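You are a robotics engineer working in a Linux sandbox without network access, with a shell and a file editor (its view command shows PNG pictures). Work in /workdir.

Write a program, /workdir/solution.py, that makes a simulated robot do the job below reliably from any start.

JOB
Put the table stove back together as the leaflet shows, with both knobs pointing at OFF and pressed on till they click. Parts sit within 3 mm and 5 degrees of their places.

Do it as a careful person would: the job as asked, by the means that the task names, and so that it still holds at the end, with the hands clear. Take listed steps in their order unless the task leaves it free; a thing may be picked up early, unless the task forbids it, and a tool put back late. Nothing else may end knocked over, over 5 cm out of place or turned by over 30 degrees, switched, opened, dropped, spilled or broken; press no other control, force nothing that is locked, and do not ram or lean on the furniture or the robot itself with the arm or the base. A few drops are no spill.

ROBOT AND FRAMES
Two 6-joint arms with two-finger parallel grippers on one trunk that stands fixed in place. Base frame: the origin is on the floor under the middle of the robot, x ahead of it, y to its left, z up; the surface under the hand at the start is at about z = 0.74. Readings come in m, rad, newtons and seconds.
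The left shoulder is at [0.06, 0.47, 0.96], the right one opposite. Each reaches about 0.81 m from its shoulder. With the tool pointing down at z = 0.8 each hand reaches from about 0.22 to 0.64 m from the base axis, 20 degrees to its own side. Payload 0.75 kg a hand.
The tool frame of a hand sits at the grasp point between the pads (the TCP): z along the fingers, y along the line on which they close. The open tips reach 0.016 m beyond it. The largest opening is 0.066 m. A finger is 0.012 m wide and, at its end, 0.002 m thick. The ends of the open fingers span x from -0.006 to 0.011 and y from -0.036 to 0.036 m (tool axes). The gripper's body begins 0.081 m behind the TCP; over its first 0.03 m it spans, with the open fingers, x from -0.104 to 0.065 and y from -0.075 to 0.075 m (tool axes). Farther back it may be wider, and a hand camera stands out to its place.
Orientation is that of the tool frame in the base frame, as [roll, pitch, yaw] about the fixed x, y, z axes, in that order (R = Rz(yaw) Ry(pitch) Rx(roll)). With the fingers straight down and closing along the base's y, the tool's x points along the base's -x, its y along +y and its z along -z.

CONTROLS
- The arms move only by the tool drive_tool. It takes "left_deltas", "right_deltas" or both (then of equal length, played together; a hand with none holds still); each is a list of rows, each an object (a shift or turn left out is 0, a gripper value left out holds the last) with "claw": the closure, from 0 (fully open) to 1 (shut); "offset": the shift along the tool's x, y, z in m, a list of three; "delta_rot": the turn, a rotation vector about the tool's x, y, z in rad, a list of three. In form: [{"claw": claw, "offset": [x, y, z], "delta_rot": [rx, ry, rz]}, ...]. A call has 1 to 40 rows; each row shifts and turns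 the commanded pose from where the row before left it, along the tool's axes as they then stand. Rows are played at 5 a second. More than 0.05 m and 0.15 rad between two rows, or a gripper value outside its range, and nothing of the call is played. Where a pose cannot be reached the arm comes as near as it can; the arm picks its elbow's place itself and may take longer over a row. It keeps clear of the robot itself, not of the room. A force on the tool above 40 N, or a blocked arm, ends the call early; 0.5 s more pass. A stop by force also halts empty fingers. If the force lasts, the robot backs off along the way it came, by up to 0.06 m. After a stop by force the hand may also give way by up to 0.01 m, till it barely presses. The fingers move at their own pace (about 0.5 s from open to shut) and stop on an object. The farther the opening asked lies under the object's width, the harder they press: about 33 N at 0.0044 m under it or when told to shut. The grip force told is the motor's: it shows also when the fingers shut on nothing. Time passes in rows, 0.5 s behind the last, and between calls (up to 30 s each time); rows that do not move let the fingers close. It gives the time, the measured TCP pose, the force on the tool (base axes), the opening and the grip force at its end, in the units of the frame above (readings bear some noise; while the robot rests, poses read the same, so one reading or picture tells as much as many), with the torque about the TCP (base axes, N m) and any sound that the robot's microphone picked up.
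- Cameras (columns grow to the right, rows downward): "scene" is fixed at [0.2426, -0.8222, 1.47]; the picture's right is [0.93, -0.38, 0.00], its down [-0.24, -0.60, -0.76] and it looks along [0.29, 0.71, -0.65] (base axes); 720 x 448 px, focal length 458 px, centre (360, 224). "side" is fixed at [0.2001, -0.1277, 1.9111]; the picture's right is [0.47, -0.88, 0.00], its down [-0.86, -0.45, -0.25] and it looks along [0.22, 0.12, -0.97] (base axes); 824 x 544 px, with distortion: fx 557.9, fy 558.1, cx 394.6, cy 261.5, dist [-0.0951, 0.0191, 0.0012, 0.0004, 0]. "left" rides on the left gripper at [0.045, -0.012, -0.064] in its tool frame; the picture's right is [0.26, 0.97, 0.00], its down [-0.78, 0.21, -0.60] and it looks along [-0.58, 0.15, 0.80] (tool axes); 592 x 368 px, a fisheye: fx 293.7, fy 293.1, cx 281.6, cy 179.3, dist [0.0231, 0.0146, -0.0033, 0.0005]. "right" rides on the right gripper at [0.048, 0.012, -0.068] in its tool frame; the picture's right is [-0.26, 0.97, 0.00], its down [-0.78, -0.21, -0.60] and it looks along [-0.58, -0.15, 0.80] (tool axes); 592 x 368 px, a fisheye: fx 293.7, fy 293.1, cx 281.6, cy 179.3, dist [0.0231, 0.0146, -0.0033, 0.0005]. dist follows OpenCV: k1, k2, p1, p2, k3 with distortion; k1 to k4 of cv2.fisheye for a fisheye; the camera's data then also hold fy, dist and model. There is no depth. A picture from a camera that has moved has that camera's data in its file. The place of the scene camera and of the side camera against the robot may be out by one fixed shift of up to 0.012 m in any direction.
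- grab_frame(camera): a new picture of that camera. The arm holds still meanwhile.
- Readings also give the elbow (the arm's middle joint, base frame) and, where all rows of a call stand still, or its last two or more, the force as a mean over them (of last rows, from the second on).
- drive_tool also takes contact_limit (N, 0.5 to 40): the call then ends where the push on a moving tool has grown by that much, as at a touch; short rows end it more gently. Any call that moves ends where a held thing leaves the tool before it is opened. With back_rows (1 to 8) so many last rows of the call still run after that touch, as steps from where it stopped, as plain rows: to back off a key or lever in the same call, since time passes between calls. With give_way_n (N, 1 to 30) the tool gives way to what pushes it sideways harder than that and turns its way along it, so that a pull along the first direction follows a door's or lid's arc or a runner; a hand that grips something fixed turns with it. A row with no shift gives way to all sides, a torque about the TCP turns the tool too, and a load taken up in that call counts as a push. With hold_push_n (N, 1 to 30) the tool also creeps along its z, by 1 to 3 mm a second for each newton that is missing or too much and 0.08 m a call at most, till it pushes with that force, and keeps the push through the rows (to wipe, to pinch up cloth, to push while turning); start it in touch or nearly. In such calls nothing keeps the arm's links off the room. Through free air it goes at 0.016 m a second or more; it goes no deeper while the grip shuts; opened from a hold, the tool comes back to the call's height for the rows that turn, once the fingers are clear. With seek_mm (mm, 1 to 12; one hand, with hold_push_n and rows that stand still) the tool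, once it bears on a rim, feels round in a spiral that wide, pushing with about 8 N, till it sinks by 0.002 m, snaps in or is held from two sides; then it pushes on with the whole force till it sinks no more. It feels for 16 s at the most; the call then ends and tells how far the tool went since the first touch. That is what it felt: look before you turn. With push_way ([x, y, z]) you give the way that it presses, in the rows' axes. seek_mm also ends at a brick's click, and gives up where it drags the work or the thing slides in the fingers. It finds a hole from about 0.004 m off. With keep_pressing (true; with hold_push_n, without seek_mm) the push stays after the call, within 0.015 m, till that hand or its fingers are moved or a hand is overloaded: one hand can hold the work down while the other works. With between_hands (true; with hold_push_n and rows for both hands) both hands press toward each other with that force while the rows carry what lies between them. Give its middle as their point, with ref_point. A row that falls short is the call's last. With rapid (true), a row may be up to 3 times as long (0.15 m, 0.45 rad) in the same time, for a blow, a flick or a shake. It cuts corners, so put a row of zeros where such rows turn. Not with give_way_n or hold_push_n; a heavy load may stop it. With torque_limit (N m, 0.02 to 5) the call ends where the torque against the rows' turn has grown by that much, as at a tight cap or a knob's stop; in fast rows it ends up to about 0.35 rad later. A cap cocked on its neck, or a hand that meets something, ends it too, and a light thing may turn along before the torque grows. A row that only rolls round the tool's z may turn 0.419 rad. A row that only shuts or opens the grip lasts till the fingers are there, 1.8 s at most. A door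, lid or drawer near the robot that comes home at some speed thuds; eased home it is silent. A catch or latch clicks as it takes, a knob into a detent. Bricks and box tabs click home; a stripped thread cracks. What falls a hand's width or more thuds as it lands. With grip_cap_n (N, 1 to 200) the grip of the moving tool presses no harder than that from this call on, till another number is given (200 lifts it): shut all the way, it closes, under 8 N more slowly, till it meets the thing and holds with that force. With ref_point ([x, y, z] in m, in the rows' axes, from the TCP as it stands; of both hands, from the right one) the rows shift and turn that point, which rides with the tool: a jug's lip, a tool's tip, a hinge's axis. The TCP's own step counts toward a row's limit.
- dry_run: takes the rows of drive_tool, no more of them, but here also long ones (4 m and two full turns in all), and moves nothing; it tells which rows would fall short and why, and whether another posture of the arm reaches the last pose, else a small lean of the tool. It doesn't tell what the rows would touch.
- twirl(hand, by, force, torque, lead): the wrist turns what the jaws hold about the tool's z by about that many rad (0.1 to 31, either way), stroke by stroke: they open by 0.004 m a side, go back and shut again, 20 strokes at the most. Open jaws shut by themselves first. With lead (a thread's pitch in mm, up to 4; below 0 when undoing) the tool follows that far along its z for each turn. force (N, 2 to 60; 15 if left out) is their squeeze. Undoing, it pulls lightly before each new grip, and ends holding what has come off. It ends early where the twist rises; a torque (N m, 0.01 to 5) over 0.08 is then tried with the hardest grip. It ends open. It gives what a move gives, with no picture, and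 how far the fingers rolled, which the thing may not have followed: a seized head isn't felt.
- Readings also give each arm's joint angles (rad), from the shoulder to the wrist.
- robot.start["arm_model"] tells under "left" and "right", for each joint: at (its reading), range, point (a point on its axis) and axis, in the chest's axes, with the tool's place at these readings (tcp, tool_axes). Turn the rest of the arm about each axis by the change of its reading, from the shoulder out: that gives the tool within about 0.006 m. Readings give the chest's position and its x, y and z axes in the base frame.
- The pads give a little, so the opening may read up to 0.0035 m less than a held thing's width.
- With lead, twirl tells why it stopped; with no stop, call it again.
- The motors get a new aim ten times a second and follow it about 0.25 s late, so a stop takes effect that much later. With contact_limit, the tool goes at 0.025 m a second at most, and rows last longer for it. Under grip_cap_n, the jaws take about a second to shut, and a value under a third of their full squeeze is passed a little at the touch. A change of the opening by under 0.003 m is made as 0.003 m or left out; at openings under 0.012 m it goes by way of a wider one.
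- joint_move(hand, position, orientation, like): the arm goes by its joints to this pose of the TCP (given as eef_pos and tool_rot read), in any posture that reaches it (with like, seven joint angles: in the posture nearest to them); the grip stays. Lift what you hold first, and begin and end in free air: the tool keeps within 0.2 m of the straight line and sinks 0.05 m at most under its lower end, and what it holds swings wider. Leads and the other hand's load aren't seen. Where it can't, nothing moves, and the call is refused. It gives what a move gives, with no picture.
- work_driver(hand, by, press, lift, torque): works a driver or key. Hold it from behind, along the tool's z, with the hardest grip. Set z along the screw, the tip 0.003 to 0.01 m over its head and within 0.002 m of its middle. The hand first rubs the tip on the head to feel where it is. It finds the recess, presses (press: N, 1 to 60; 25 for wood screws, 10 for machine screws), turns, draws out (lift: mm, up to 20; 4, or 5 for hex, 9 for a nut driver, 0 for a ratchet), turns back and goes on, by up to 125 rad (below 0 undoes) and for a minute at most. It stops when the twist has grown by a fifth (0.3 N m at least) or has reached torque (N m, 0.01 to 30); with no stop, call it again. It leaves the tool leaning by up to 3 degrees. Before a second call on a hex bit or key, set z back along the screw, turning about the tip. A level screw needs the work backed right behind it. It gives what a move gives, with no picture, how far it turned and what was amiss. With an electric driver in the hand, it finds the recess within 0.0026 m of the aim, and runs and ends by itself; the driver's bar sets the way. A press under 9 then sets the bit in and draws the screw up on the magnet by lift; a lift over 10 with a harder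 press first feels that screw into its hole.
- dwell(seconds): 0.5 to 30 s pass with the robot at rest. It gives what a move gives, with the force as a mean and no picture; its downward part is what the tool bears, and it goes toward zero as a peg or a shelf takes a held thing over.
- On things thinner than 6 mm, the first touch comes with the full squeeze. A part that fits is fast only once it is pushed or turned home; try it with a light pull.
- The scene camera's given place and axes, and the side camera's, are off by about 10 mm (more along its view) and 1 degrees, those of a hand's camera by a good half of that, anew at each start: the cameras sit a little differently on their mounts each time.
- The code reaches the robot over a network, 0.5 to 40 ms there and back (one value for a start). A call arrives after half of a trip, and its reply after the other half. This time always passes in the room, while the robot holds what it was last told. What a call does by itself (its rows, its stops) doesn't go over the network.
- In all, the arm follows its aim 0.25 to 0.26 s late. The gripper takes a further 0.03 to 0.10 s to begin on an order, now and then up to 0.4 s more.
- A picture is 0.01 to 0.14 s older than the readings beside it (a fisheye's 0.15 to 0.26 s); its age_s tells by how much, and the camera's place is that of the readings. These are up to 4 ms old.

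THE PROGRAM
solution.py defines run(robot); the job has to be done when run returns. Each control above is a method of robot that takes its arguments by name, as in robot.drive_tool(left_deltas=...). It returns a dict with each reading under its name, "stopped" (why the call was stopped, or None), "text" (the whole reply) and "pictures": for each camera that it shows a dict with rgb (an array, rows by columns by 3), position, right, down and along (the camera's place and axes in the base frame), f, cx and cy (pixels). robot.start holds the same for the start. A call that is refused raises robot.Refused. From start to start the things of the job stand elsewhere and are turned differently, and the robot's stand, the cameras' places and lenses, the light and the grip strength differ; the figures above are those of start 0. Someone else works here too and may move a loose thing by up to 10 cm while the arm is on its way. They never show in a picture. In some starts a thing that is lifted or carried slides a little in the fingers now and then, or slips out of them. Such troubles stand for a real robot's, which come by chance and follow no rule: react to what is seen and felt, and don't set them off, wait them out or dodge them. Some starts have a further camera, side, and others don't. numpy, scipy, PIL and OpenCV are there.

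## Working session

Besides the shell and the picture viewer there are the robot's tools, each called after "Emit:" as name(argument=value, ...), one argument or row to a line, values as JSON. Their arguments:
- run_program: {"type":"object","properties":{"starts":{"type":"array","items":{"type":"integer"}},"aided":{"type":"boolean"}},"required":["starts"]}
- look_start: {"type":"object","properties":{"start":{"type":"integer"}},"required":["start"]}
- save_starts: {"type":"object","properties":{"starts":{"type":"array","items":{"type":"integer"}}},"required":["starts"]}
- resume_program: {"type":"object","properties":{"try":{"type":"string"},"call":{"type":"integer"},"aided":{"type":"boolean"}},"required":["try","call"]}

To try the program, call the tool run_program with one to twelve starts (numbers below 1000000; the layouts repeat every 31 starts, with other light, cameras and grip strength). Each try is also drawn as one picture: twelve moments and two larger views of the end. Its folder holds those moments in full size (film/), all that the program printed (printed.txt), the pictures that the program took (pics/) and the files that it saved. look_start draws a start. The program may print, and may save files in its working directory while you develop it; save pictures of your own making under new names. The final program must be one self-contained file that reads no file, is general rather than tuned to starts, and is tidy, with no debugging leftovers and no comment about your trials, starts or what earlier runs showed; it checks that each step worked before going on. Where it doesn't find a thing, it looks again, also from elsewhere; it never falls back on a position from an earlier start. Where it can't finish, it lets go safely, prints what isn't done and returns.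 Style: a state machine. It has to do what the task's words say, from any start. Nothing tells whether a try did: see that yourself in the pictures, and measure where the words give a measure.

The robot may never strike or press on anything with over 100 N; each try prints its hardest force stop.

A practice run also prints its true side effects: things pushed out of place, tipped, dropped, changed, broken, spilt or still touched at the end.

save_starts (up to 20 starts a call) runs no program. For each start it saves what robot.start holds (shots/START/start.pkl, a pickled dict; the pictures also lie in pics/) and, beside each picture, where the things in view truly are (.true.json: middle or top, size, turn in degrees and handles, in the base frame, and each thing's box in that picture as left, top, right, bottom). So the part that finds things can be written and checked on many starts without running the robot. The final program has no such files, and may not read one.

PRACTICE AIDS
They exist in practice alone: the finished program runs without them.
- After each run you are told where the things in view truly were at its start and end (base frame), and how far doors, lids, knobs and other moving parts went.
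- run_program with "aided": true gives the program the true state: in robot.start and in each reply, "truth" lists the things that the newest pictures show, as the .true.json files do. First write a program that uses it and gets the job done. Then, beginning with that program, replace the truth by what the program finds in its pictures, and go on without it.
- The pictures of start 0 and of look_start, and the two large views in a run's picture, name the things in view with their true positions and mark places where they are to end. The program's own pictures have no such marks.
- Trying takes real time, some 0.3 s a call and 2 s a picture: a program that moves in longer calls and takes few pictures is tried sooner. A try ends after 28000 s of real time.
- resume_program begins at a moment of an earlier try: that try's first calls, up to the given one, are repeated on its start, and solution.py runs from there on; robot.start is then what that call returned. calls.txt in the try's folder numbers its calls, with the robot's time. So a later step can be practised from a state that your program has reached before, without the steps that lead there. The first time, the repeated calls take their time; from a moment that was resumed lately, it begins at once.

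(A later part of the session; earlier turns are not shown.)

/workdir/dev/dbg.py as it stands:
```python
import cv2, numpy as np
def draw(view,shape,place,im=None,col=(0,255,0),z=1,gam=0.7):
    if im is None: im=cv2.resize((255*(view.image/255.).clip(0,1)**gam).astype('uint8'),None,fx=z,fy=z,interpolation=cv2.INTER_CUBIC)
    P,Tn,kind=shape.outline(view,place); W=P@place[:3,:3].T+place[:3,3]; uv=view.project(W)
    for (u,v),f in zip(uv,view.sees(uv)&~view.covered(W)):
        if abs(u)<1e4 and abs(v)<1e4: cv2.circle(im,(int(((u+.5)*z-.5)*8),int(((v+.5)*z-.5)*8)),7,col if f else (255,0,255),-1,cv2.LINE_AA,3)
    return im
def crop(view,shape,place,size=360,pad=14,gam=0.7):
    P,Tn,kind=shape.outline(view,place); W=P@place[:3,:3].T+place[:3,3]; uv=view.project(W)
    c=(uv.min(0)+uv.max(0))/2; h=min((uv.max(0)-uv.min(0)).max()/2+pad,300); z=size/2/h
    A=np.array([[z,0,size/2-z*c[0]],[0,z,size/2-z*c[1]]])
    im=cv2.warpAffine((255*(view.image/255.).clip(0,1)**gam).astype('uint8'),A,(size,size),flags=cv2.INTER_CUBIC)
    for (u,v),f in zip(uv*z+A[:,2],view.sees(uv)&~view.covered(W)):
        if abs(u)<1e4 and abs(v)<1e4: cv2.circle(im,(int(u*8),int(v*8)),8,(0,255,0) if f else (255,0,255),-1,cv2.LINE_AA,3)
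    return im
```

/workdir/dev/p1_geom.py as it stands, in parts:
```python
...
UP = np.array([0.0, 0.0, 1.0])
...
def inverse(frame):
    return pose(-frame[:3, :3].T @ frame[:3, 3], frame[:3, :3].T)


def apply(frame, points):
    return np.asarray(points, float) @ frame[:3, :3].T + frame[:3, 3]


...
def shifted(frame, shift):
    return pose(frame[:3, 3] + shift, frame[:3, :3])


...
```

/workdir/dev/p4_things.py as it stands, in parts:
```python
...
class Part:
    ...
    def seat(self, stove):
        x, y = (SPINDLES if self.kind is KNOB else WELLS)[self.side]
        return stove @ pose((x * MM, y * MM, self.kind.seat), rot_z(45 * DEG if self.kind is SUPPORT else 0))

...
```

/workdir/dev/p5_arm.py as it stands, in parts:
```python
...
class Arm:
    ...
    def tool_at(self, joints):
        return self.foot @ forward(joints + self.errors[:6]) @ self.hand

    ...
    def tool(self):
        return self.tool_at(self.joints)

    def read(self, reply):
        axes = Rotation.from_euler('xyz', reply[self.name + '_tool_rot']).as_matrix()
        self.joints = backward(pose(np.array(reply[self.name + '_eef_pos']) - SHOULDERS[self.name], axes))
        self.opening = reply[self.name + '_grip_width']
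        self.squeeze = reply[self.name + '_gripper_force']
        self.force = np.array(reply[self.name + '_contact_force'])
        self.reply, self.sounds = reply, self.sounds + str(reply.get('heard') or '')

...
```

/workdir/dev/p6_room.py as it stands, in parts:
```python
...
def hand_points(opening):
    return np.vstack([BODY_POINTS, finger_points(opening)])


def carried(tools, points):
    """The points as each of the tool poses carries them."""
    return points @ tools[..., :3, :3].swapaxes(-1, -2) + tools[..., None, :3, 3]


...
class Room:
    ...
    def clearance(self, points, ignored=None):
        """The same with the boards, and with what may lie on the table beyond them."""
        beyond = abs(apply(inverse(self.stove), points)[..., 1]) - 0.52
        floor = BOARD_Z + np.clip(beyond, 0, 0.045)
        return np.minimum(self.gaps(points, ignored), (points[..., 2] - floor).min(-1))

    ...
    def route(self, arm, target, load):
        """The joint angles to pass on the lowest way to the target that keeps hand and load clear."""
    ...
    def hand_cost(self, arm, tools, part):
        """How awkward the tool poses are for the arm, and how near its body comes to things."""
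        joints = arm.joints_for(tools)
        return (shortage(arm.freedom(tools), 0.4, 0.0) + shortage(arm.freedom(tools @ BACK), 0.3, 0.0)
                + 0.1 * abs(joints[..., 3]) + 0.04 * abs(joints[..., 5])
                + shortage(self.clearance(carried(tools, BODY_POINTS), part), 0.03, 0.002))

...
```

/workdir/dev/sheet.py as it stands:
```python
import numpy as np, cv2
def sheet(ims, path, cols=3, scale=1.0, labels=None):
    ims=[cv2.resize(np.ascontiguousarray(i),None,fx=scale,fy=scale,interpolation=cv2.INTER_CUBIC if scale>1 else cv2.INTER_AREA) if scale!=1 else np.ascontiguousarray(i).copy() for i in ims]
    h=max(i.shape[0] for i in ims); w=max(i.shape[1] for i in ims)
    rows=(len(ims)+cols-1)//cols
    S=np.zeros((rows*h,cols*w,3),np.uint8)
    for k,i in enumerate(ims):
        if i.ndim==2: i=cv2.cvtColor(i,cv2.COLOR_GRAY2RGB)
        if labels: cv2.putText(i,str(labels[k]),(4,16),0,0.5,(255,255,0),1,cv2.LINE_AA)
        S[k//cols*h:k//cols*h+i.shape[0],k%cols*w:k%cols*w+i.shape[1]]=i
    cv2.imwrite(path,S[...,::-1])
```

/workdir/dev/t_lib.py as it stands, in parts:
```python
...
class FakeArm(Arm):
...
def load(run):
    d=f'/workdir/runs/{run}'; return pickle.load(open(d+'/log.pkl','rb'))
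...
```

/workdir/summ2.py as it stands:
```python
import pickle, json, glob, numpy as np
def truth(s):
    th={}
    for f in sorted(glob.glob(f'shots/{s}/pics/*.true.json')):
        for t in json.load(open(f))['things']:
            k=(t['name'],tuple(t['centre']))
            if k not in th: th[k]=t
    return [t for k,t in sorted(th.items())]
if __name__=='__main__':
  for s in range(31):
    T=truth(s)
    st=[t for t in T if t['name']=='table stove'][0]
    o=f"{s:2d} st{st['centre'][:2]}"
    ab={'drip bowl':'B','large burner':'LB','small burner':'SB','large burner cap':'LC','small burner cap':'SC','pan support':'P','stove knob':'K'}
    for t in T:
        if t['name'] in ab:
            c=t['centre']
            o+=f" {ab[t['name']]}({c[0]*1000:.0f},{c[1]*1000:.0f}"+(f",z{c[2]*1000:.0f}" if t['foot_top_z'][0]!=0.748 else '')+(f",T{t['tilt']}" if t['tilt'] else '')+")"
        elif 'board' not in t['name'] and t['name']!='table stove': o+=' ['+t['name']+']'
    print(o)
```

Emit:
run_program(
  starts=[10,18,20,23,25,26,27,28,29,30],
  aided=true,
)

```text
start 10: the program ran to its end; ended at 1281 s after 877 calls; force stops 0; side effects: none; picture: runs/030_start10/film.png
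truly, at the start (base frame, m): table stove middle [0.66, -0.1, 0.782], turned -90.0 degrees; drip bowl middle [0.528, 0.289, 0.757], turned -88.0 degrees; pan support middle [0.742, 0.374, 0.766], turned 74.0 degrees; small burner middle [0.43, 0.135, 0.76], turned 89.0 degrees; small burner cap middle [0.431, 0.02, 0.755], turned 116.0 degrees; drip bowl middle [0.478, -0.535, 0.757], turned -6.0 degrees; pan support middle [0.698, -0.465, 0.767], turned -45.0 degrees; large burner middle [0.453, -0.301, 0.768], turned -45.0 degrees; large burner cap middle [0.519, -0.402, 0.755], turned -9.0 degrees; stove knob middle [0.465, -0.069, 0.762], turned -125.0 degrees; stove knob middle [0.465, -0.131, 0.762], turned -55.0 degrees; narrow white board middle [0.465, -0.1, 0.744], turned -90.0 degrees
truly, at the end (base frame, m): table stove middle [0.66, -0.1, 0.782], turned -90.0 degrees; drip bowl middle [0.686, 0.022, 0.8], turned -30.0 degrees; pan support middle [0.746, 0.115, 0.807], turned 58.0 degrees; small burner middle [0.686, 0.021, 0.805], turned 150.0 degrees; small burner cap middle [0.686, 0.021, 0.826], turned 154.0 degrees; drip bowl middle [0.686, -0.222, 0.8], turned 96.0 degrees; pan support middle [0.698, -0.465, 0.767], turned -45.0 degrees; large burner middle [0.686, -0.222, 0.805], turned 54.0 degrees; large burner cap middle [0.686, -0.222, 0.826], turned -79.0 degrees; stove knob middle [0.465, -0.069, 0.762], turned -125.0 degrees; stove knob middle [0.465, -0.131, 0.762], turned -55.0 degrees; white cake box right front ear middle [0.511, 0.549, 0.741], turned to -0.0 degrees (shut 90.0, open 0.0); white cake box inner wall middle [0.458, 0.66, 0.741], turned to -0.0 degrees (shut 90.0, open 0.0); white cake box wall top middle [0.485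, 0.66, 0.741], turned to -0.0 degrees (shut 90.0, open 0.0); white cake box front wall middle [0.513, 0.66, 0.741], turned to -0.0 degrees (shut 90.0, open 0.0); long grey board middle [0.61, -0.465, 0.744], turned -90.0 degrees
truly, parts that move: white cake box right side turns from 90 (shut) to 0 (open) degrees: -0 at the start, -0 to -0 on the way, -0 at the end; white cake box right front ear turns from 90 (shut) to 0 (open) degrees: -0 at the start, -0 to -0 on the way, -0 at the end; white cake box right back ear turns from 90 (shut) to 0 (open) degrees: 0 at the start, 0 to 0 on the way, 0 at the end; white cake box inner wall turns from 90 (shut) to 0 (open) degrees: -0 at the start, -0 to -0 on the way, -0 at the end; white cake box wall top turns from 90 (shut) to 0 (open) degrees: -0 at the start, -0 to -0 on the way, -0 at the end; white cake box front wall turns from 90 (shut) to 0 (open) degrees: -0 at the start, -0 to -0 on the way, -0 at the end; white cake box right lid wing turns from 90 (shut) to 0 (open) degrees: 0 at the start, 0 to 0 on the way, 0 at the end
left pan support: stopped in row 4 (left hand): the arm was blocked; the commanded pose is now the measured one
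left pan support: stopped in row 4 (left hand): the arm was blocked; the commanded pose is now the measured one
not done: the left pan support is not in its place
not done: the right pan support is not in its place
not done: the left knob is not in its place
not done: the right knob is not in its place
tries [2, 2, 1, 1, 1, 1, 9, 0, 0, 0] cpu 129

start 18: the program ran to its end; ended at 1122 s after 759 calls; force stops 0; side effects: none; picture: runs/030_start18/film.png
truly, at the start (base frame, m): table stove middle [0.61, -0.05, 0.782], turned -90.0 degrees; drip bowl middle [0.442, 0.383, 0.757], turned 134.0 degrees; pan support middle [0.72, 0.423, 0.765], turned -84.0 degrees; small burner middle [0.378, 0.155, 0.768], turned 159.0 degrees; small burner cap middle [0.394, 0.046, 0.755], turned -91.0 degrees; drip bowl middle [0.416, -0.503, 0.757], turned -94.0 degrees; pan support middle [0.648, -0.415, 0.767], turned -45.0 degrees; large burner middle [0.39, -0.28, 0.76], turned 64.0 degrees; large burner cap middle [0.392, -0.134, 0.755], turned -91.0 degrees; stove knob middle [0.393, -0.013, 0.762], turned -126.0 degrees; stove knob middle [0.393, -0.075, 0.762], turned -56.0 degrees; narrow white board middle [0.393, -0.044, 0.744], turned -91.0 degrees; long white board middle [0.575, 0.353, 0.744], turned -91.0 degrees
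truly, at the end (base frame, m): table stove middle [0.61, -0.051, 0.782], turned -90.0 degrees; drip bowl middle [0.636, 0.071, 0.8], turned -6.0 degrees; pan support middle [0.636, 0.071, 0.827], turned -135.0 degrees; small burner middle [0.636, 0.071, 0.805], turned 73.0 degrees; small burner cap middle [0.635, 0.071, 0.826], turned -28.0 degrees; drip bowl middle [0.636, -0.171, 0.8], turned 164.0 degrees; pan support middle [0.636, -0.172, 0.827], turned -44.0 degrees; large burner middle [0.636, -0.173, 0.805], turned -174.0 degrees; large burner cap middle [0.636, -0.173, 0.826], turned -140.0 degrees; stove knob middle [0.514, -0.017, 0.824], turned -89.0 degrees; stove knob middle [0.514, -0.083, 0.824], turned -89.0 degrees; white cake box right front ear middle [0.461, 0.599, 0.741], turned to -0.0 degrees (shut 90.0, open 0.0); long grey board middle [0.56, -0.415, 0.744], turned -90.0 degrees; white cake box inner wall middle [0.408, 0.71, 0.741], turned to -0.0 degrees (shut 90.0, open 0.0); white cake box wall top middle [0.435, 0.71, 0.741], turned to -0.0 degrees (shut 90.0, open 0.0); white cake box front wall middle [0.463, 0.71, 0.741], turned to -0.0 degrees (shut 90.0, open 0.0)
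truly, parts that move: white cake box right side turns from 90 (shut) to 0 (open) degrees: -0 at the start, -0 to -0 on the way, -0 at the end; white cake box right back ear turns from 90 (shut) to 0 (open) degrees: 0 at the start, 0 to 0 on the way, 0 at the end; white cake box right front ear turns from 90 (shut) to 0 (open) degrees: -0 at the start, -0 to -0 on the way, -0 at the end; white cake box inner wall turns from 90 (shut) to 0 (open) degrees: -0 at the start, -0 to -0 on the way, -0 at the end; white cake box wall top turns from 90 (shut) to 0 (open) degrees: -0 at the start, -0 to -0 on the way, -0 at the end; white cake box front wall turns from 90 (shut) to 0 (open) degrees: -0 at the start, -0 to -0 on the way, -0 at the end; white cake box right lid wing turns from 90 (shut) to 0 (open) degrees: 0 at the start, 0 to 0 on the way, 0 at the end; white cake box back wall turns from 90 (shut) to 0 (open) degrees: 0 at the start, 0 to 0 on the way, 0 at the end
left pan support: stopped in row 3 (left hand): the arm was blocked; the commanded pose is now the measured one
left pan support: stopped in row 3 (left hand): the arm was blocked; the commanded pose is now the measured one
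left pan support: stopped in row 12 (left hand): the arm was blocked; the commanded pose is now the measured one
left pan support: stopped in row 12 (left hand): the arm was blocked; the commanded pose is now the measured one
left pan support: stopped in row 12 (left hand): the arm was blocked; the commanded pose is now the measured one
left knob: no clear way
tries [2, 2, 1, 1, 1, 1, 6, 1, 2, 1] cpu 83

start 20: the program ran to its end; ended at 1155 s after 796 calls; force stops 0; side effects: none; picture: runs/030_start20/film.png
truly, at the start (base frame, m): table stove middle [0.56, -0.1, 0.782], turned -90.0 degrees; drip bowl middle [0.418, 0.277, 0.757], turned -76.0 degrees; pan support middle [0.666, 0.384, 0.765], turned -152.0 degrees; small burner middle [0.385, 0.149, 0.764], turned 4.0 degrees; small burner cap middle [0.358, -0.009, 0.755], turned -91.0 degrees; drip bowl middle [0.359, -0.53, 0.757], turned -77.0 degrees; pan support middle [0.561, -0.442, 0.767], turned 92.0 degrees; large burner middle [0.364, -0.327, 0.76], turned 79.0 degrees; large burner cap middle [0.354, -0.189, 0.755], turned -91.0 degrees; stove knob middle [0.357, -0.068, 0.762], turned -126.0 degrees; stove knob middle [0.355, -0.13, 0.762], turned -56.0 degrees; narrow white board middle [0.356, -0.099, 0.744], turned -91.0 degrees; long white board middle [0.515, 0.301, 0.744], turned -76.0 degrees
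truly, at the end (base frame, m): table stove middle [0.56, -0.101, 0.782], turned -90.0 degrees; drip bowl middle [0.586, 0.02, 0.8], turned 15.0 degrees; pan support middle [0.586, 0.021, 0.827], turned 135.0 degrees; small burner middle [0.586, 0.02, 0.805], turned 38.0 degrees; small burner cap middle [0.586, 0.02, 0.826], turned -91.0 degrees; drip bowl middle [0.586, -0.222, 0.8], turned -157.0 degrees; pan support middle [0.586, -0.222, 0.827], turned 135.0 degrees; large burner middle [0.586, -0.223, 0.805], turned 25.0 degrees; large burner cap middle [0.586, -0.223, 0.826], turned -131.0 degrees; stove knob middle [0.464, -0.068, 0.824], turned -89.0 degrees; stove knob middle [0.464, -0.134, 0.824], turned -90.0 degrees; white cake box right front ear middle [0.411, 0.549, 0.741], turned to -0.0 degrees (shut 90.0, open 0.0); white cake box inner wall middle [0.358, 0.66, 0.741], turned to -0.0 degrees (shut 90.0, open 0.0); long grey board middle [0.51, -0.465, 0.744], turned -90.0 degrees; white cake box wall top middle [0.385, 0.66, 0.741], turned to -0.0 degrees (shut 90.0, open 0.0); white cake box front wall middle [0.413, 0.66, 0.741], turned to -0.0 degrees (shut 90.0, open 0.0)
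truly, parts that move: white cake box right side turns from 90 (shut) to 0 (open) degrees: -0 at the start, -0 to -0 on the way, -0 at the end; white cake box right back ear turns from 90 (shut) to 0 (open) degrees: 0 at the start, 0 to 0 on the way, 0 at the end; white cake box right front ear turns from 90 (shut) to 0 (open) degrees: -0 at the start, -0 to -0 on the way, -0 at the end; white cake box inner wall turns from 90 (shut) to 0 (open) degrees: -0 at the start, -0 to -0 on the way, -0 at the end; white cake box wall top turns from 90 (shut) to 0 (open) degrees: -0 at the start, -0 to -0 on the way, -0 at the end; white cake box front wall turns from 90 (shut) to 0 (open) degrees: -0 at the start, -0 to -0 on the way, -0 at the end; white cake box right lid wing turns from 90 (shut) to 0 (open) degrees: 0 at the start, 0 to 0 on the way, 0 at the end; white cake box back wall turns from 90 (shut) to 0 (open) degrees: 0 at the start, 0 to 0 on the way, 0 at the end
right large cap: stopped in row 4 (right hand): the held thing left the tool; the commanded pose is now the measured one
left pan support: stopped in row 15 (left hand): the arm was blocked; the commanded pose is now the measured one
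left pan support: stopped in row 13 (left hand): the arm was blocked; the commanded pose is now the measured one
left pan support: stopped in row 13 (left hand): the arm was blocked; the commanded pose is now the measured one
left pan support: stopped in row 15 (left hand): the arm was blocked; the commanded pose is now the measured one
left pan support: stopped in row 4 (left hand): the arm was blocked; the commanded pose is now the measured one
left pan support: stopped in row 13 (left hand): the arm was blocked; the commanded pose is now the measured one
left pan support: stopped in row 13 (left hand): the arm was blocked; the commanded pose is now the measured one
tries [2, 2, 1, 1, 1, 2, 8, 1, 1, 1] cpu 86

start 23: the program crashed; ended at 688 s after 443 calls; force stops 0; side effects: none; picture: runs/030_start23/film.png
truly, at the start (base frame, m): table stove middle [0.56, 0.05, 0.782], turned -90.0 degrees; drip bowl middle [0.38, 0.441, 0.757], turned -179.0 degrees; pan support middle [0.681, 0.473, 0.766], turned 156.0 degrees; small burner middle [0.307, 0.238, 0.764], turned 87.0 degrees; small burner cap middle [0.342, 0.154, 0.755], turned -13.0 degrees; drip bowl middle [0.41, -0.315, 0.757], turned -90.0 degrees; pan support middle [0.598, -0.315, 0.767], turned -45.0 degrees; large burner middle [0.363, -0.192, 0.765], turned -116.0 degrees; large burner cap middle [0.365, -0.04, 0.755], turned -90.0 degrees; stove knob middle [0.365, 0.081, 0.762], turned -125.0 degrees; stove knob middle [0.365, 0.019, 0.762], turned -55.0 degrees; narrow white board middle [0.365, 0.05, 0.744], turned -90.0 degrees; long white board middle [0.52, 0.453, 0.744], turned -94.0 degrees; long grey board middle [0.51, -0.315, 0.744], turned -90.0 degrees
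truly, at the end (base frame, m): table stove middle [0.56, 0.05, 0.782], turned -90.0 degrees; drip bowl middle [0.585, 0.173, 0.8], turned -78.0 degrees; pan support middle [0.584, 0.172, 0.827], turned 135.0 degrees; small burner middle [0.586, 0.172, 0.805], turned -110.0 degrees; small burner cap middle [0.586, 0.172, 0.826], turned 37.0 degrees; drip bowl middle [0.588, -0.072, 0.8], turned -35.0 degrees; pan support middle [0.586, -0.071, 0.827], turned -45.0 degrees; large burner middle [0.586, -0.072, 0.805], turned 24.0 degrees; large burner cap middle [0.586, -0.072, 0.826], turned -89.0 degrees; stove knob middle [0.365, 0.081, 0.762], turned -125.0 degrees; stove knob middle [0.365, 0.019, 0.762], turned -55.0 degrees; long grey board middle [0.51, -0.315, 0.744], turned -90.0 degrees; narrow white board middle [0.365, 0.05, 0.744], turned -90.0 degrees; stove leaflet middle [0.816, 0.042, 0.873], turned -93.0 degrees; long white board middle [0.52, 0.453, 0.744], turned -94.0 degrees; white cake box right front ear middle [0.411, 0.7, 0.741], turned to -0.0 degrees (shut 90.0, open 0.0)
truly, parts that move: white cake box right side turns from 90 (shut) to 0 (open) degrees: -0 at the start, -0 to -0 on the way, -0 at the end; white cake box right back ear turns from 90 (shut) to 0 (open) degrees: 0 at the start, 0 to 0 on the way, 0 at the end; white cake box right front ear turns from 90 (shut) to 0 (open) degrees: -0 at the start, -0 to -0 on the way, -0 at the end; white cake box inner wall turns from 90 (shut) to 0 (open) degrees: -0 at the start, -0 to -0 on the way, -0 at the end; white cake box right lid wing turns from 90 (shut) to 0 (open) degrees: 0 at the start, 0 to 0 on the way, 0 at the end; white cake box front wall turns from 90 (shut) to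 0 (open) degrees: -0 at the start, -0 to -0 on the way, -0 at the end
tries [2, 2, 1, 1, 1, 1, 1, 1, 1, 0] cpu 74
Traceback (most recent call last):
  File "solution.py", line 1756, in run
    job.run()
    ~~~~~~~^^
  File "solution.py", line 1221, in run
    state = state()
  File "solution.py", line 1434, in approach
    note(f'  plan {arm.name} cost {plan.cost:.2f} lean {math.acos(-tool[2,2])/DEG:.0f}>{math.acos(-(plan.goal@plan.give)[2,2])/DEG:.0f} final {plan.final}')  #dbg
                                                        ~~~~~~~~~^^^^^^^^^^^^
ValueError: math domain error

start 25: the program ran to its end; ended at 994 s after 705 calls; force stops 2, the hardest at 40 N; side effects: none; picture: runs/030_start25/film.png
truly, at the start (base frame, m): table stove middle [0.56, 0.0, 0.782], turned -90.0 degrees; drip bowl middle [0.416, 0.39, 0.757], turned -93.0 degrees; pan support middle [0.668, 0.444, 0.765], turned 17.0 degrees; small burner middle [0.346, 0.153, 0.768], turned 5.0 degrees; small burner cap middle [0.365, 0.09, 0.755], turned -90.0 degrees; drip bowl middle [0.359, -0.434, 0.757], turned 168.0 degrees; pan support middle [0.598, -0.365, 0.767], turned -45.0 degrees; large burner middle [0.338, -0.238, 0.764], turned -180.0 degrees; large burner cap middle [0.356, -0.11, 0.755], turned 1.0 degrees; stove knob middle [0.365, 0.031, 0.762], turned -125.0 degrees; stove knob middle [0.365, -0.031, 0.762], turned -55.0 degrees; narrow white board middle [0.365, 0.0, 0.744], turned -90.0 degrees; long grey board middle [0.51, -0.365, 0.744], turned -90.0 degrees; long white board middle [0.516, 0.384, 0.744], turned -93.0 degrees
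truly, at the end (base frame, m): table stove middle [0.56, 0.0, 0.782], turned -90.0 degrees; drip bowl middle [0.585, 0.122, 0.8], turned -35.0 degrees; pan support middle [0.586, 0.122, 0.827], turned -45.0 degrees; small burner middle [0.586, 0.122, 0.805], turned -14.0 degrees; small burner cap middle [0.586, 0.122, 0.826], turned -79.0 degrees; drip bowl middle [0.587, -0.123, 0.8], turned -25.0 degrees; pan support middle [0.584, -0.122, 0.827], turned -46.0 degrees; large burner middle [0.586, -0.122, 0.805], turned -65.0 degrees; large burner cap middle [0.586, -0.122, 0.826], turned 7.0 degrees; stove knob middle [0.464, 0.033, 0.824], turned -91.0 degrees; stove knob middle [0.464, -0.033, 0.824], turned -90.0 degrees; white cake box right front ear middle [0.411, 0.649, 0.741], turned to -0.0 degrees (shut 90.0, open 0.0); long white board middle [0.516, 0.384, 0.744], turned -93.0 degrees; long grey board middle [0.51, -0.365, 0.744], turned -90.0 degrees; white cake box right side middle [0.518, 0.649, 0.741], turned to -0.0 degrees (shut 90.0, open 0.0); white cake box inner wall middle [0.358, 0.76, 0.741], turned to -0.0 degrees (shut 90.0, open 0.0)
truly, parts that move: white cake box right side turns from 90 (shut) to 0 (open) degrees: -0 at the start, -0 to -0 on the way, -0 at the end; white cake box right front ear turns from 90 (shut) to 0 (open) degrees: -0 at the start, -0 to -0 on the way, -0 at the end; white cake box inner wall turns from 90 (shut) to 0 (open) degrees: -0 at the start, -0 to -0 on the way, -0 at the end; white cake box right back ear turns from 90 (shut) to 0 (open) degrees: 0 at the start, 0 to 0 on the way, 0 at the end; white cake box front wall turns from 90 (shut) to 0 (open) degrees: -0 at the start, -0 to -0 on the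 way, -0 at the end; white cake box right lid wing turns from 90 (shut) to 0 (open) degrees: 0 at the start, 0 to 0 on the way, 0 at the end
left small burner: stopped in row 6 (left hand): the held thing left the tool; the commanded pose is now the measured one
left pan support: stopped in row 4 (left hand): the force on the tool passed its limit at 40 N (the readings are from after the stop); the commanded pose is now the measured one
left pan support: stopped in row 4 (left hand): the force on the tool passed its limit at 40 N (the readings are from after the stop); the commanded pose is now the measured one
left pan support: stopped in row 5 (left hand): the force on the tool passed its limit at 40 N (the readings are from after the stop); the commanded pose is now the measured one
left pan support: stopped in row 5 (left hand): the force on the tool passed its limit at 40 N (the readings are from after the stop); the commanded pose is now the measured one
right pan support: stopped in row 6 (right hand): the held thing left the tool; the commanded pose is now the measured one
tries [2, 2, 2, 1, 1, 1, 3, 2, 1, 1] cpu 83

start 26: the program crashed; ended at 800 s after 531 calls; force stops 0; side effects: none; picture: runs/030_start26/film.png
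truly, at the start (base frame, m): table stove middle [0.51, 0.0, 0.782], turned -90.0 degrees; drip bowl middle [0.347, 0.43, 0.757], turned -171.0 degrees; pan support middle [0.64, 0.411, 0.767], turned 50.0 degrees; small burner middle [0.308, 0.247, 0.762], turned -168.0 degrees; small burner cap middle [0.316, 0.093, 0.755], turned -93.0 degrees; drip bowl middle [0.36, -0.365, 0.757], turned -90.0 degrees; pan support middle [0.548, -0.365, 0.767], turned -45.0 degrees; large burner middle [0.323, -0.24, 0.76], turned -161.0 degrees; large burner cap middle [0.295, -0.138, 0.755], turned -172.0 degrees; stove knob middle [0.313, 0.034, 0.762], turned -128.0 degrees; stove knob middle [0.31, -0.028, 0.762], turned -58.0 degrees; narrow white board middle [0.311, 0.003, 0.744], turned -93.0 degrees; long grey board middle [0.46, -0.365, 0.744], turned -90.0 degrees; long white board middle [0.481, 0.388, 0.744], turned -84.0 degrees
truly, at the end (base frame, m): table stove middle [0.51, 0.0, 0.782], turned -90.0 degrees; drip bowl middle [0.537, 0.122, 0.8], turned -66.0 degrees; pan support middle [0.536, 0.121, 0.827], turned 45.0 degrees; small burner middle [0.536, 0.122, 0.805], turned 87.0 degrees; small burner cap middle [0.536, 0.122, 0.826], turned -74.0 degrees; drip bowl middle [0.535, -0.122, 0.8], turned -116.0 degrees; pan support middle [0.535, -0.123, 0.827], turned -45.0 degrees; large burner middle [0.536, -0.123, 0.805], turned 170.0 degrees; large burner cap middle [0.536, -0.123, 0.826], turned 117.0 degrees; stove knob middle [0.414, 0.033, 0.824], turned -89.0 degrees; stove knob middle [0.316, -0.025, 0.762], turned -58.0 degrees; narrow white board middle [0.312, 0.004, 0.744], turned -93.0 degrees; long grey board middle [0.46, -0.365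, 0.744], turned -90.0 degrees; white cake box right front ear middle [0.361, 0.649, 0.741], turned to -0.0 degrees (shut 90.0, open 0.0); long white board middle [0.481, 0.388, 0.744], turned -84.0 degrees; white cake box right side middle [0.468, 0.649, 0.741], turned to -0.0 degrees (shut 90.0, open 0.0)
truly, parts that move: white cake box right side turns from 90 (shut) to 0 (open) degrees: -0 at the start, -0 to -0 on the way, -0 at the end; white cake box right front ear turns from 90 (shut) to 0 (open) degrees: -0 at the start, -0 to -0 on the way, -0 at the end; white cake box inner wall turns from 90 (shut) to 0 (open) degrees: -0 at the start, -0 to -0 on the way, -0 at the end; white cake box right back ear turns from 90 (shut) to 0 (open) degrees: 0 at the start, 0 to 0 on the way, 0 at the end; white cake box front wall turns from 90 (shut) to 0 (open) degrees: -0 at the start, -0 to -0 on the way, -0 at the end; white cake box right lid wing turns from 90 (shut) to 0 (open) degrees: 0 at the start, 0 to 0 on the way, 0 at the end; white cake box back wall turns from 90 (shut) to 0 (open) degrees: 0 at the start, 0 to 0 on the way, 0 at the end
right knob: out of reach
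tries [2, 2, 1, 1, 1, 1, 1, 1, 1, 2] cpu 77
Traceback (most recent call last):
  File "solution.py", line 1756, in run
    job.run()
    ~~~~~~~^^
  File "solution.py", line 1221, in run
    state = state()
  File "solution.py", line 1434, in approach
    note(f'  plan {arm.name} cost {plan.cost:.2f} lean {math.acos(-tool[2,2])/DEG:.0f}>{math.acos(-(plan.goal@plan.give)[2,2])/DEG:.0f} final {plan.final}')  #dbg
                                                        ~~~~~~~~~^^^^^^^^^^^^
ValueError: math domain error

start 27: the program ran to its end; ended at 828 s after 551 calls; force stops 0; side effects: none; picture: runs/030_start27/film.png
truly, at the start (base frame, m): table stove middle [0.56, 0.0, 0.782], turned -90.0 degrees; drip bowl middle [0.387, 0.397, 0.757], turned -91.0 degrees; pan support middle [0.65, 0.383, 0.767], turned -179.0 degrees; small burner middle [0.379, 0.247, 0.76], turned -8.0 degrees; small burner cap middle [0.363, 0.087, 0.755], turned -92.0 degrees; drip bowl middle [0.378, -0.435, 0.757], turned 176.0 degrees; pan support middle [0.598, -0.365, 0.767], turned -45.0 degrees; large burner middle [0.368, -0.19, 0.768], turned 155.0 degrees; large burner cap middle [0.357, -0.093, 0.755], turned -92.0 degrees; stove knob middle [0.361, 0.028, 0.762], turned -127.0 degrees; stove knob middle [0.359, -0.034, 0.762], turned -57.0 degrees; narrow white board middle [0.36, -0.003, 0.744], turned -92.0 degrees; long white board middle [0.487, 0.395, 0.744], turned -91.0 degrees; long grey board middle [0.51, -0.365, 0.744], turned -90.0 degrees
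truly, at the end (base frame, m): table stove middle [0.56, 0.0, 0.782], turned -90.0 degrees; drip bowl middle [0.585, 0.122, 0.8], turned 5.0 degrees; pan support middle [0.585, 0.123, 0.827], turned 135.0 degrees; small burner middle [0.585, 0.122, 0.805], turned -58.0 degrees; small burner cap middle [0.585, 0.122, 0.826], turned -72.0 degrees; drip bowl middle [0.586, -0.119, 0.8], turned 94.0 degrees; pan support middle [0.586, -0.122, 0.827], turned -45.0 degrees; large burner middle [0.586, -0.122, 0.805], turned -162.0 degrees; large burner cap middle [0.586, -0.122, 0.826], turned -124.0 degrees; stove knob middle [0.464, 0.033, 0.824], turned -90.0 degrees; stove knob middle [0.464, -0.033, 0.824], turned -91.0 degrees; long white board middle [0.487, 0.395, 0.744], turned -91.0 degrees; white cake box right front ear middle [0.411, 0.65, 0.741], turned to -0.0 degrees (shut 90.0, open 0.0); long grey board middle [0.51, -0.365, 0.744], turned -90.0 degrees; white cake box right side middle [0.518, 0.65, 0.741], turned to -0.0 degrees (shut 90.0, open 0.0); white cake box inner wall middle [0.358, 0.76, 0.741], turned to -0.0 degrees (shut 90.0, open 0.0)
truly, parts that move: white cake box right side turns from 90 (shut) to 0 (open) degrees: -0 at the start, -0 to -0 on the way, -0 at the end; white cake box right back ear turns from 90 (shut) to 0 (open) degrees: 0 at the start, 0 to 0 on the way, 0 at the end; white cake box right front ear turns from 90 (shut) to 0 (open) degrees: -0 at the start, -0 to -0 on the way, -0 at the end; white cake box inner wall turns from 90 (shut) to 0 (open) degrees: -0 at the start, -0 to -0 on the way, -0 at the end; white cake box right lid wing turns from 90 (shut) to 0 (open) degrees: 0 at the start, 0 to 0 on the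 way, 0 at the end
tries [2, 2, 1, 1, 1, 1, 1, 1, 1, 1] cpu 74

start 28: the program ran to its end; ended at 911 s after 641 calls; force stops 1, the hardest at 40 N; side effects: none; picture: runs/030_start28/film.png
truly, at the start (base frame, m): table stove middle [0.51, 0.05, 0.782], turned -90.0 degrees; drip bowl middle [0.35, 0.448, 0.757], turned 88.0 degrees; pan support middle [0.61, 0.497, 0.767], turned 97.0 degrees; small burner middle [0.296, 0.205, 0.768], turned -118.0 degrees; small burner cap middle [0.315, 0.134, 0.755], turned -88.0 degrees; drip bowl middle [0.36, -0.315, 0.757], turned -90.0 degrees; pan support middle [0.548, -0.315, 0.767], turned -45.0 degrees; large burner middle [0.298, -0.142, 0.768], turned 138.0 degrees; large burner cap middle [0.321, -0.046, 0.755], turned -88.0 degrees; stove knob middle [0.317, 0.075, 0.762], turned -123.0 degrees; stove knob middle [0.319, 0.013, 0.762], turned -53.0 degrees; narrow white board middle [0.318, 0.044, 0.744], turned -88.0 degrees; long grey board middle [0.46, -0.315, 0.744], turned -90.0 degrees
truly, at the end (base frame, m): table stove middle [0.51, 0.05, 0.782], turned -90.0 degrees; drip bowl middle [0.537, 0.172, 0.8], turned -64.0 degrees; pan support middle [0.536, 0.172, 0.827], turned 135.0 degrees; small burner middle [0.536, 0.173, 0.805], turned -69.0 degrees; small burner cap middle [0.536, 0.173, 0.826], turned -58.0 degrees; drip bowl middle [0.535, -0.073, 0.8], turned -116.0 degrees; pan support middle [0.535, -0.072, 0.827], turned -45.0 degrees; large burner middle [0.536, -0.072, 0.805], turned 89.0 degrees; large burner cap middle [0.536, -0.072, 0.826], turned -87.0 degrees; stove knob middle [0.414, 0.083, 0.824], turned -91.0 degrees; stove knob middle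 [0.414, 0.017, 0.824], turned -90.0 degrees; long white board middle [0.479, 0.445, 0.744], turned -78.0 degrees; long grey board middle [0.46, -0.315, 0.744], turned -90.0 degrees; white cake box right front ear middle [0.361, 0.7, 0.741], turned to -0.0 degrees (shut 90.0, open 0.0); folded orange t-shirt middle [0.605, -0.524, 0.771], turned -89.0 degrees; white cake box right side middle [0.468, 0.7, 0.741], turned to -0.0 degrees (shut 90.0, open 0.0)
truly, parts that move: white cake box right side turns from 90 (shut) to 0 (open) degrees: -0 at the start, -0 to -0 on the way, -0 at the end; white cake box right front ear turns from 90 (shut) to 0 (open) degrees: -0 at the start, -0 to -0 on the way, -0 at the end; white cake box inner wall turns from 90 (shut) to 0 (open) degrees: -0 at the start, -0 to -0 on the way, -0 at the end; white cake box right back ear turns from 90 (shut) to 0 (open) degrees: 0 at the start, 0 to 0 on the way, 0 at the end; white cake box right lid wing turns from 90 (shut) to 0 (open) degrees: 0 at the start, 0 to 0 on the way, 0 at the end; white cake box back wall turns from 90 (shut) to 0 (open) degrees: 0 at the start, 0 to 0 on the way, 0 at the end
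left pan support: the grip missed
tries [2, 2, 1, 1, 1, 1, 2, 1, 5, 1] cpu 74

start 29: the program ran to its end; ended at 881 s after 587 calls; force stops 0; side effects: none; picture: runs/030_start29/film.png
truly, at the start (base frame, m): table stove middle [0.56, 0.0, 0.782], turned -90.0 degrees; drip bowl middle [0.393, 0.376, 0.757], turned -94.0 degrees; pan support middle [0.7, 0.396, 0.765], turned 99.0 degrees; small burner middle [0.321, 0.253, 0.76], turned 58.0 degrees; small burner cap middle [0.362, 0.116, 0.755], turned -117.0 degrees; drip bowl middle [0.362, -0.371, 0.757], turned 11.0 degrees; pan support middle [0.598, -0.365, 0.767], turned -45.0 degrees; large burner middle [0.366, -0.226, 0.76], turned 165.0 degrees; large burner cap middle [0.367, -0.142, 0.755], turned 0.0 degrees; stove knob middle [0.364, 0.033, 0.762], turned -128.0 degrees; stove knob middle [0.361, -0.028, 0.762], turned -58.0 degrees; narrow white board middle [0.362, 0.003, 0.744], turned -93.0 degrees; long white board middle [0.528, 0.369, 0.744], turned -91.0 degrees; long grey board middle [0.51, -0.365, 0.744], turned -90.0 degrees
truly, at the end (base frame, m): table stove middle [0.56, 0.0, 0.782], turned -90.0 degrees; drip bowl middle [0.585, 0.123, 0.8], turned -5.0 degrees; pan support middle [0.585, 0.122, 0.827], turned 45.0 degrees; small burner middle [0.586, 0.122, 0.805], turned -142.0 degrees; small burner cap middle [0.586, 0.122, 0.826], turned -141.0 degrees; drip bowl middle [0.586, -0.122, 0.8], turned -35.0 degrees; pan support middle [0.586, -0.121, 0.827], turned -45.0 degrees; large burner middle [0.586, -0.122, 0.805], turned 96.0 degrees; large burner cap middle [0.586, -0.121, 0.826], turned 30.0 degrees; stove knob middle [0.464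, 0.033, 0.824], turned -91.0 degrees; stove knob middle [0.464, -0.033, 0.824], turned -90.0 degrees; white cake box right front ear middle [0.411, 0.65, 0.741], turned to -0.0 degrees (shut 90.0, open 0.0); long grey board middle [0.51, -0.365, 0.744], turned -90.0 degrees; long white board middle [0.528, 0.369, 0.744], turned -91.0 degrees; white cake box right side middle [0.518, 0.65, 0.741], turned to -0.0 degrees (shut 90.0, open 0.0); white cake box inner wall middle [0.358, 0.76, 0.741], turned to -0.0 degrees (shut 90.0, open 0.0)
truly, parts that move: white cake box right side turns from 90 (shut) to 0 (open) degrees: -0 at the start, -0 to -0 on the way, -0 at the end; white cake box right front ear turns from 90 (shut) to 0 (open) degrees: -0 at the start, -0 to -0 on the way, -0 at the end; white cake box inner wall turns from 90 (shut) to 0 (open) degrees: -0 at the start, -0 to -0 on the way, -0 at the end; white cake box right back ear turns from 90 (shut) to 0 (open) degrees: 0 at the start, 0 to 0 on the way, 0 at the end; white cake box right lid wing turns from 90 (shut) to 0 (open) degrees: 0 at the start, 0 to 0 on the way, 0 at the end
left small burner: stopped in row 10 (left hand): the held thing left the tool; the commanded pose is now the measured one
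tries [2, 2, 3, 1, 1, 1, 2, 1, 1, 1] cpu 84

start 30: the program ran to its end; ended at 830 s after 564 calls; force stops 0; side effects: none; picture: runs/030_start30/film.png
truly, at the start (base frame, m): table stove middle [0.56, 0.0, 0.782], turned -90.0 degrees; drip bowl middle [0.426, 0.478, 0.757], turned -78.0 degrees; pan support middle [0.664, 0.397, 0.767], turned 85.0 degrees; small burner middle [0.372, 0.205, 0.768], turned -167.0 degrees; small burner cap middle [0.368, 0.086, 0.755], turned -91.0 degrees; drip bowl middle [0.41, -0.365, 0.757], turned -90.0 degrees; pan support middle [0.598, -0.365, 0.767], turned -45.0 degrees; large burner middle [0.331, -0.201, 0.768], turned -52.0 degrees; large burner cap middle [0.365, -0.094, 0.755], turned -91.0 degrees; stove knob middle [0.367, 0.027, 0.762], turned -126.0 degrees; stove knob middle [0.366, -0.035, 0.762], turned -56.0 degrees; narrow white board middle [0.366, -0.004, 0.744], turned -91.0 degrees; long grey board middle [0.51, -0.365, 0.744], turned -90.0 degrees
truly, at the end (base frame, m): table stove middle [0.56, 0.0, 0.782], turned -90.0 degrees; drip bowl middle [0.585, 0.12, 0.8], turned 25.0 degrees; pan support middle [0.585, 0.123, 0.827], turned 45.0 degrees; small burner middle [0.586, 0.122, 0.805], turned 163.0 degrees; small burner cap middle [0.586, 0.123, 0.826], turned -81.0 degrees; drip bowl middle [0.586, -0.122, 0.8], turned -115.0 degrees; pan support middle [0.585, -0.122, 0.827], turned -45.0 degrees; large burner middle [0.586, -0.122, 0.805], turned -15.0 degrees; large burner cap middle [0.586, -0.122, 0.826], turned -112.0 degrees; stove knob middle [0.464, 0.033, 0.824], turned -91.0 degrees; stove knob middle [0.464, -0.033, 0.824], turned -89.0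 degrees; white cake box right front ear middle [0.411, 0.649, 0.741], turned to -0.0 degrees (shut 90.0, open 0.0); long white board middle [0.5, 0.394, 0.744], turned -84.0 degrees; long grey board middle [0.51, -0.365, 0.744], turned -90.0 degrees; white cake box right side middle [0.518, 0.649, 0.741], turned to -0.0 degrees (shut 90.0, open 0.0); white cake box inner wall middle [0.358, 0.76, 0.741], turned to -0.0 degrees (shut 90.0, open 0.0)
truly, parts that move: white cake box right side turns from 90 (shut) to 0 (open) degrees: -0 at the start, -0 to -0 on the way, -0 at the end; white cake box right front ear turns from 90 (shut) to 0 (open) degrees: -0 at the start, -0 to -0 on the way, -0 at the end; white cake box inner wall turns from 90 (shut) to 0 (open) degrees: -0 at the start, -0 to -0 on the way, -0 at the end; white cake box right back ear turns from 90 (shut) to 0 (open) degrees: 0 at the start, 0 to 0 on the way, 0 at the end; white cake box right lid wing turns from 90 (shut) to 0 (open) degrees: 0 at the start, 0 to 0 on the way, 0 at the end
tries [2, 2, 1, 1, 1, 1, 1, 1, 1, 1] cpu 78
```

```bash
cd /workdir/dev; sed -i 's/math.acos(-tool\[2,2\])\/DEG/tilt_of(-tool)\/DEG/; s/math.acos(-(plan.goal@plan.give)\[2,2\])\/DEG/tilt_of(-plan.goal@plan.give)\/DEG/' p8_job.py p6_room.py; f(){ sed -n "/approach left pan support/,/choose right pan support\|choose left knob\|approach right pan/p" ../runs/$1/notes.txt | grep -v " choose \| approach " | cut -c7-150 | head -$2; }; f 030_start18 34; echo; f 030_start20 16; echo; f 030_start25 24; echo;  f 030_start28 14
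```

```text
p49   plan left cost 0.37 lean 23>25 final True
p50   pre left pan support s0.80 q0.90/108 at [109.6 473.6 -42.5] tilt 4 moved [-1.1 -0.4 -0. ]
p50   plan left cost 0.37 lean 23>25 final True
p50 take left pan support
p50   closed 4.5 33 [0.2 0.9 0.1]
p51   load w 4.5 q0.98/60 [-0.1  0.5 -0.4  1.  -0.5]  TRUE [ 0.5 -1.  -0.8] tilt 5 yaw 6 z -39
p51 carry left pan support
p51   !! left stopped in row 3 (left hand): the arm was blocked; the commanded pose is now the measured one None
p51   TROUBLE stopped in row 3 (left hand): the arm was blocked; the commanded pose is now the measured one
p51 recover left pan support
p51 put_back left pan support
p51 let_down left pan support
p51 recover left pan support
p51 find left pan support
p53   adopt left pan support s0.85 q0.89/287 at [118.4 477.6 -42.8] tilt 3
p53   plan left cost 0.39 lean 28>30 final True
p54   pre left pan support s0.80 q0.89/116 at [118.1 477.6 -43.1] tilt 3 moved [-0.3  0.  -0.4]
p54   plan left cost 0.39 lean 28>30 final True
p54 take left pan support
p54   closed 4.5 33 [-0.8  0.1 -0. ]
p55   load w 4.5 q0.98/59 [ 0.3  0.3  0.2 -2.3 -4.7]  TRUE [ 0.5 -0.6 -1. ] tilt 4 yaw 7 z -39
p55 carry left pan support
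p55   !! left stopped in row 3 (left hand): the arm was blocked; the commanded pose is now the measured one None
p55   TROUBLE stopped in row 3 (left hand): the arm was blocked; the commanded pose is now the measured one
p55 recover left pan support
p55 put_back left pan support
p55 let_down left pan support
p55 recover left pan support
p55 find left pan support
p57   adopt left pan support s0.85 q0.88/290 at [132.3 475.5 -43. ] tilt 3
p57   plan left cost 0.43 lean 28>30 final True
p58   pre left pan support s0.77 q0.86/113 at [131.7 475.3 -43.1] tilt 3 moved [-0.6 -0.2 -0.1]
p58   plan left cost 0.43 lean 28>30 final True
p58 take left pan support

p51   plan left cost 0.36 lean 21>25 final True
p52   pre left pan support s0.79 q0.88/106 at [104.8 483.8 -42.5] tilt 4 moved [-0.1  0.2  0. ]
p52   plan left cost 0.36 lean 21>25 final True
p52 take left pan support
p52   closed 4.6 33 [ 0.   0.3 -0.8]
p53   load w 4.6 q1.00/47 [ 0.4 -0.4  0.4  3.7 -0.4]  TRUE [ 1.7  0.9 -0.9] tilt 5 yaw -62 z -34
p53 carry left pan support
p53   !! left stopped in row 15 (left hand): the arm was blocked; the commanded pose is now the measured one None
p53   TROUBLE stopped in row 15 (left hand): the arm was blocked; the commanded pose is now the measured one
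p53 recover left pan support
p53 put_back left pan support
p53 let_down left pan support
p53   !! left stopped in row 3 (left hand): the held thing left the tool; the commanded pose is now the measured one None
p53 recover left pan support
p53 find left pan support
p55   adopt left pan support s0.83 q0.86/310 at [100.6 477.8 -42.1] tilt 4

p50   plan left cost 0.11 lean 7>10 final True
p51   pre left pan support s0.75 q0.86/90 at [106.  444.  -41.6] tilt 4 moved [-0.5  0.1  0.5]
p51   plan left cost 0.11 lean 7>10 final True
p51 take left pan support
p51   closed 4.6 33 [-0.4 -0.9 -0.6]
p52   load w 4.6 q0.91/50 [-0.7  0.2  0.2  2.   1.8]  TRUE [ 2.7  0.1 -2.1] tilt 5 yaw 108 z -36
p52 carry left pan support
p52   !! left stopped in row 4 (left hand): the force on the tool passed its limit at 40 N (the readings are from after the stop); the commanded
p52   TROUBLE stopped in row 4 (left hand): the force on the tool passed its limit at 40 N (the readings are from after the stop); the commanded
p52 recover left pan support
p52 put_back left pan support
p52   TROUBLE stopped in row 4 (left hand): the force on the tool passed its limit at 40 N (the readings are from after the stop); the commanded
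p52 let_down left pan support
p52 recover left pan support
p52 find left pan support
p54   adopt left pan support s0.84 q0.88/293 at [ 92.4 435.2 -41.1] tilt 4
p54   plan left cost 0.11 lean 3>5 final True
p55   pre left pan support s0.74 q0.84/90 at [ 92.1 435.3 -41. ] tilt 4 moved [-0.3  0.   0.1]
p55   plan left cost 0.11 lean 3>5 final True
p55 take left pan support
p55   closed 4.6 33 [0.3 0.4 0.4]
p56   load w 4.6 q0.91/50 [-0.3  0.3 -0.  -1.9 -1. ]  TRUE [ 2.3 -0.1 -1.8] tilt 5 yaw 104 z -34
p56 carry left pan support
p56   !! left stopped in row 5 (left hand): the force on the tool passed its limit at 40 N (the readings are from after the stop); the commanded

p47   plan left cost 0.03 lean 0>0 final True
p48   pre left pan support s0.61 q0.71/70 at [ 98.6 446.8 -39.4] tilt 0 moved [0.2 0.6 0.9]
p48   plan left cost 0.10 lean 0>0 final True
p48 take left pan support
p48   closed 0.0 18 [ 0.  -0.2 -0.4]
p48   TROUBLE the grip missed
p48 recover left pan support
p48 find left pan support
p50   adopt left pan support s0.78 q0.81/272 at [ 95.3 435.8 -39.8] tilt 0
p50   plan left cost 0.10 lean 0>0 final True
p51   pre left pan support s0.72 q0.81/91 at [ 95.3 435.9 -39.5] tilt 0 moved [0.1 0.1 0.3]
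p51   plan left cost 0.10 lean 0>0 final True
p51 take left pan support
p51   closed 4.6 25 [-0.1 -0.2 -0.7]
```

```bash
cd /workdir/dev; export OMP_NUM_THREADS=1; cat > t_r.py <<'E'
exec(open('/workdir/dev/t_lib.py').read())
np.set_printoptions(precision=2)
for run,i in (('030_start18',51),('030_start20',53),('030_start25',52),('030_start25',56)):
    L=load(run); a=FakeArm('left',L['arms']['left'][0]); a.joints=L['pics'][i]['joints']; a.opening=.0045
    r=Room(); r.stove=L['stove']
    for p in r.parts[:6]: p.place=p.seat(r.stove)
    p=r.parts[6]; k=[k for k in L['keeps'] if k['pic']==i][0]; held=inverse(k['place'])@a.tool
    goals=p.seat(r.stove)@p.kind.turns; T=goals@held; t=T[r.hand_cost(a,T,p).argmin()]; t=shifted(t,.026*UP)
    print(run,a.joints,a.tool[:3,3],'->',t[:3,3],a.errors[:6])
    for j in r.route(a,t,apply(inverse(held),p.kind.hull)): print('   ',j,a.tool_at(j)[:3,3])
E
python t_r.py; grep -n -A3 -B3 "blocked" ../runs/030_start20/calls.txt | cut -c1-250 | head -20
```

```text
030_start18 [-0.09  0.79  1.16  0.04  0.81 -0.26] [0.66 0.43 0.83] -> [0.6  0.11 0.88] [ 0.    0.01 -0.    0.01  0.01  0.02]
    [-0.09  0.79  1.16  0.04  0.81 -0.26] [0.66 0.43 0.83]
    [-0.56  0.89  0.82 -0.12  1.    0.24] [0.6  0.11 0.88]
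    [-0.56  0.89  0.82 -0.12  1.    0.24] [0.6  0.11 0.88]
030_start20 [-0.28  0.74  1.24  0.32  0.92 -0.9 ] [0.63 0.36 0.83] -> [0.56 0.06 0.88] [ 0.01 -0.    0.   -0.02 -0.01 -0.01]
    [-0.28  0.74  1.24  0.32  0.92 -0.9 ] [0.63 0.36 0.83]
    [-0.69  0.85  0.9  -0.03  0.98  0.15] [0.56 0.06 0.88]
    [-0.69  0.85  0.9  -0.03  0.98  0.15] [0.56 0.06 0.88]
030_start25 [-0.06  0.78  1.13 -0.01  1.11 -0.36] [0.61 0.44 0.83] -> [0.55 0.16 0.88] [ 0.   -0.    0.01  0.02  0.03 -0.02]
    [-0.06  0.89  0.3  -0.01  1.96 -0.35] [0.6  0.44 1.02]
    [-0.55  0.9   0.3  -0.07  1.86  0.23] [0.53 0.17 1.01]
    [-0.55  0.78  0.97 -0.07  1.19  0.26] [0.55 0.16 0.88]
030_start25 [-0.06  0.8   1.1  -0.05  1.2  -0.29] [0.6  0.43 0.83] -> [0.55 0.16 0.88] [ 0.   -0.    0.01  0.02  0.03 -0.02]
    [-0.06  0.89  0.3  -0.05  2.02 -0.31] [0.59 0.43 1.02]
    [-0.56  0.91  0.3  -0.04  1.93  0.23] [0.52 0.18 1.01]
    [-0.56  0.86  0.82 -0.04  1.34  0.24] [0.55 0.16 0.88]
```

```bash
cd /workdir/dev; export OMP_NUM_THREADS=1; cat >> t_r.py <<'E'
    for p2,(n,pl,_,_) in zip(r.parts,L['parts']): pass
    load_=apply(inverse(held),p.kind.hull); points=np.vstack([hand_points(a.opening),load_]); ends=np.array([a.tool,t]); print('  ends',r.clearance(carried(ends,points))*1000)
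E
sed -i 's/^    p=r.parts\[6\];/    p=r.parts[6]; p.place=None;/' t_r.py; python t_r.py | grep ends;  grep -c . ../runs/030_start18/calls.txt; awk '$0 ~ /blocked/' ../runs/030_start18/calls.txt | head -3; sed -n 1,3p ../runs/030_start18/calls.txt; grep -h "left pan support" ../runs/030_start18/notes.txt | grep -n "carry" | head -3; grep -h "adopt" ../runs/030_start18/notes.txt | head -12 | cut -c1-120
```

```text
  ends [-13.04  19.  ]
  ends [-14.24  19.  ]
  ends [19.43 19.  ]
  ends [30.67 19.  ]
759
1 5.4 s drive_tool
2 8.9 s drive_tool
3 9.9 s drive_tool
5:  565 p51 carry left pan support
16:  617 p55 carry left pan support
27:  672 p59 carry left pan support
  148 p21   adopt left drip bowl s0.86 q0.91/242 at [-195.6 -453.4  -51.7] tilt 1
  148 p21   adopt right drip bowl s0.82 q0.87/212 at [-167.7  434.5  -51.3] tilt 1
  148 p21   adopt left knob s0.79 q0.85/164 at [-217.9   37.4  -45.8] tilt 2
  148 p21   adopt left small cap s0.78 q0.86/157 at [-217.    96.4  -53.9] tilt 2
  148 p21   adopt left pan support s0.76 q0.82/159 at [110.7 474.  -42.5] tilt 3
  148 p21   adopt right pan support s0.76 q0.83/131 at [  36.7 -365.5  -39.6] tilt 0
  148 p21   adopt right knob s0.74 q0.80/153 at [-218.2  -25.1  -46.4] tilt 2
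  148 p21   adopt right large cap s0.71 q0.77/137 at [-219.1  -84.5  -53.9] tilt 4
  148 p21   adopt left small burner s0.69 q0.74/164 at [-232.3  206.6  -41. ] tilt 1
  148 p21   adopt right large burner s0.66 q0.72/124 at [-221.4 -230.1  -48.3] tilt 1
  602 p53   adopt left pan support s0.85 q0.89/287 at [118.4 477.6 -42.8] tilt 3
  656 p57   adopt left pan support s0.85 q0.88/290 at [132.3 475.5 -43. ] tilt 3
```

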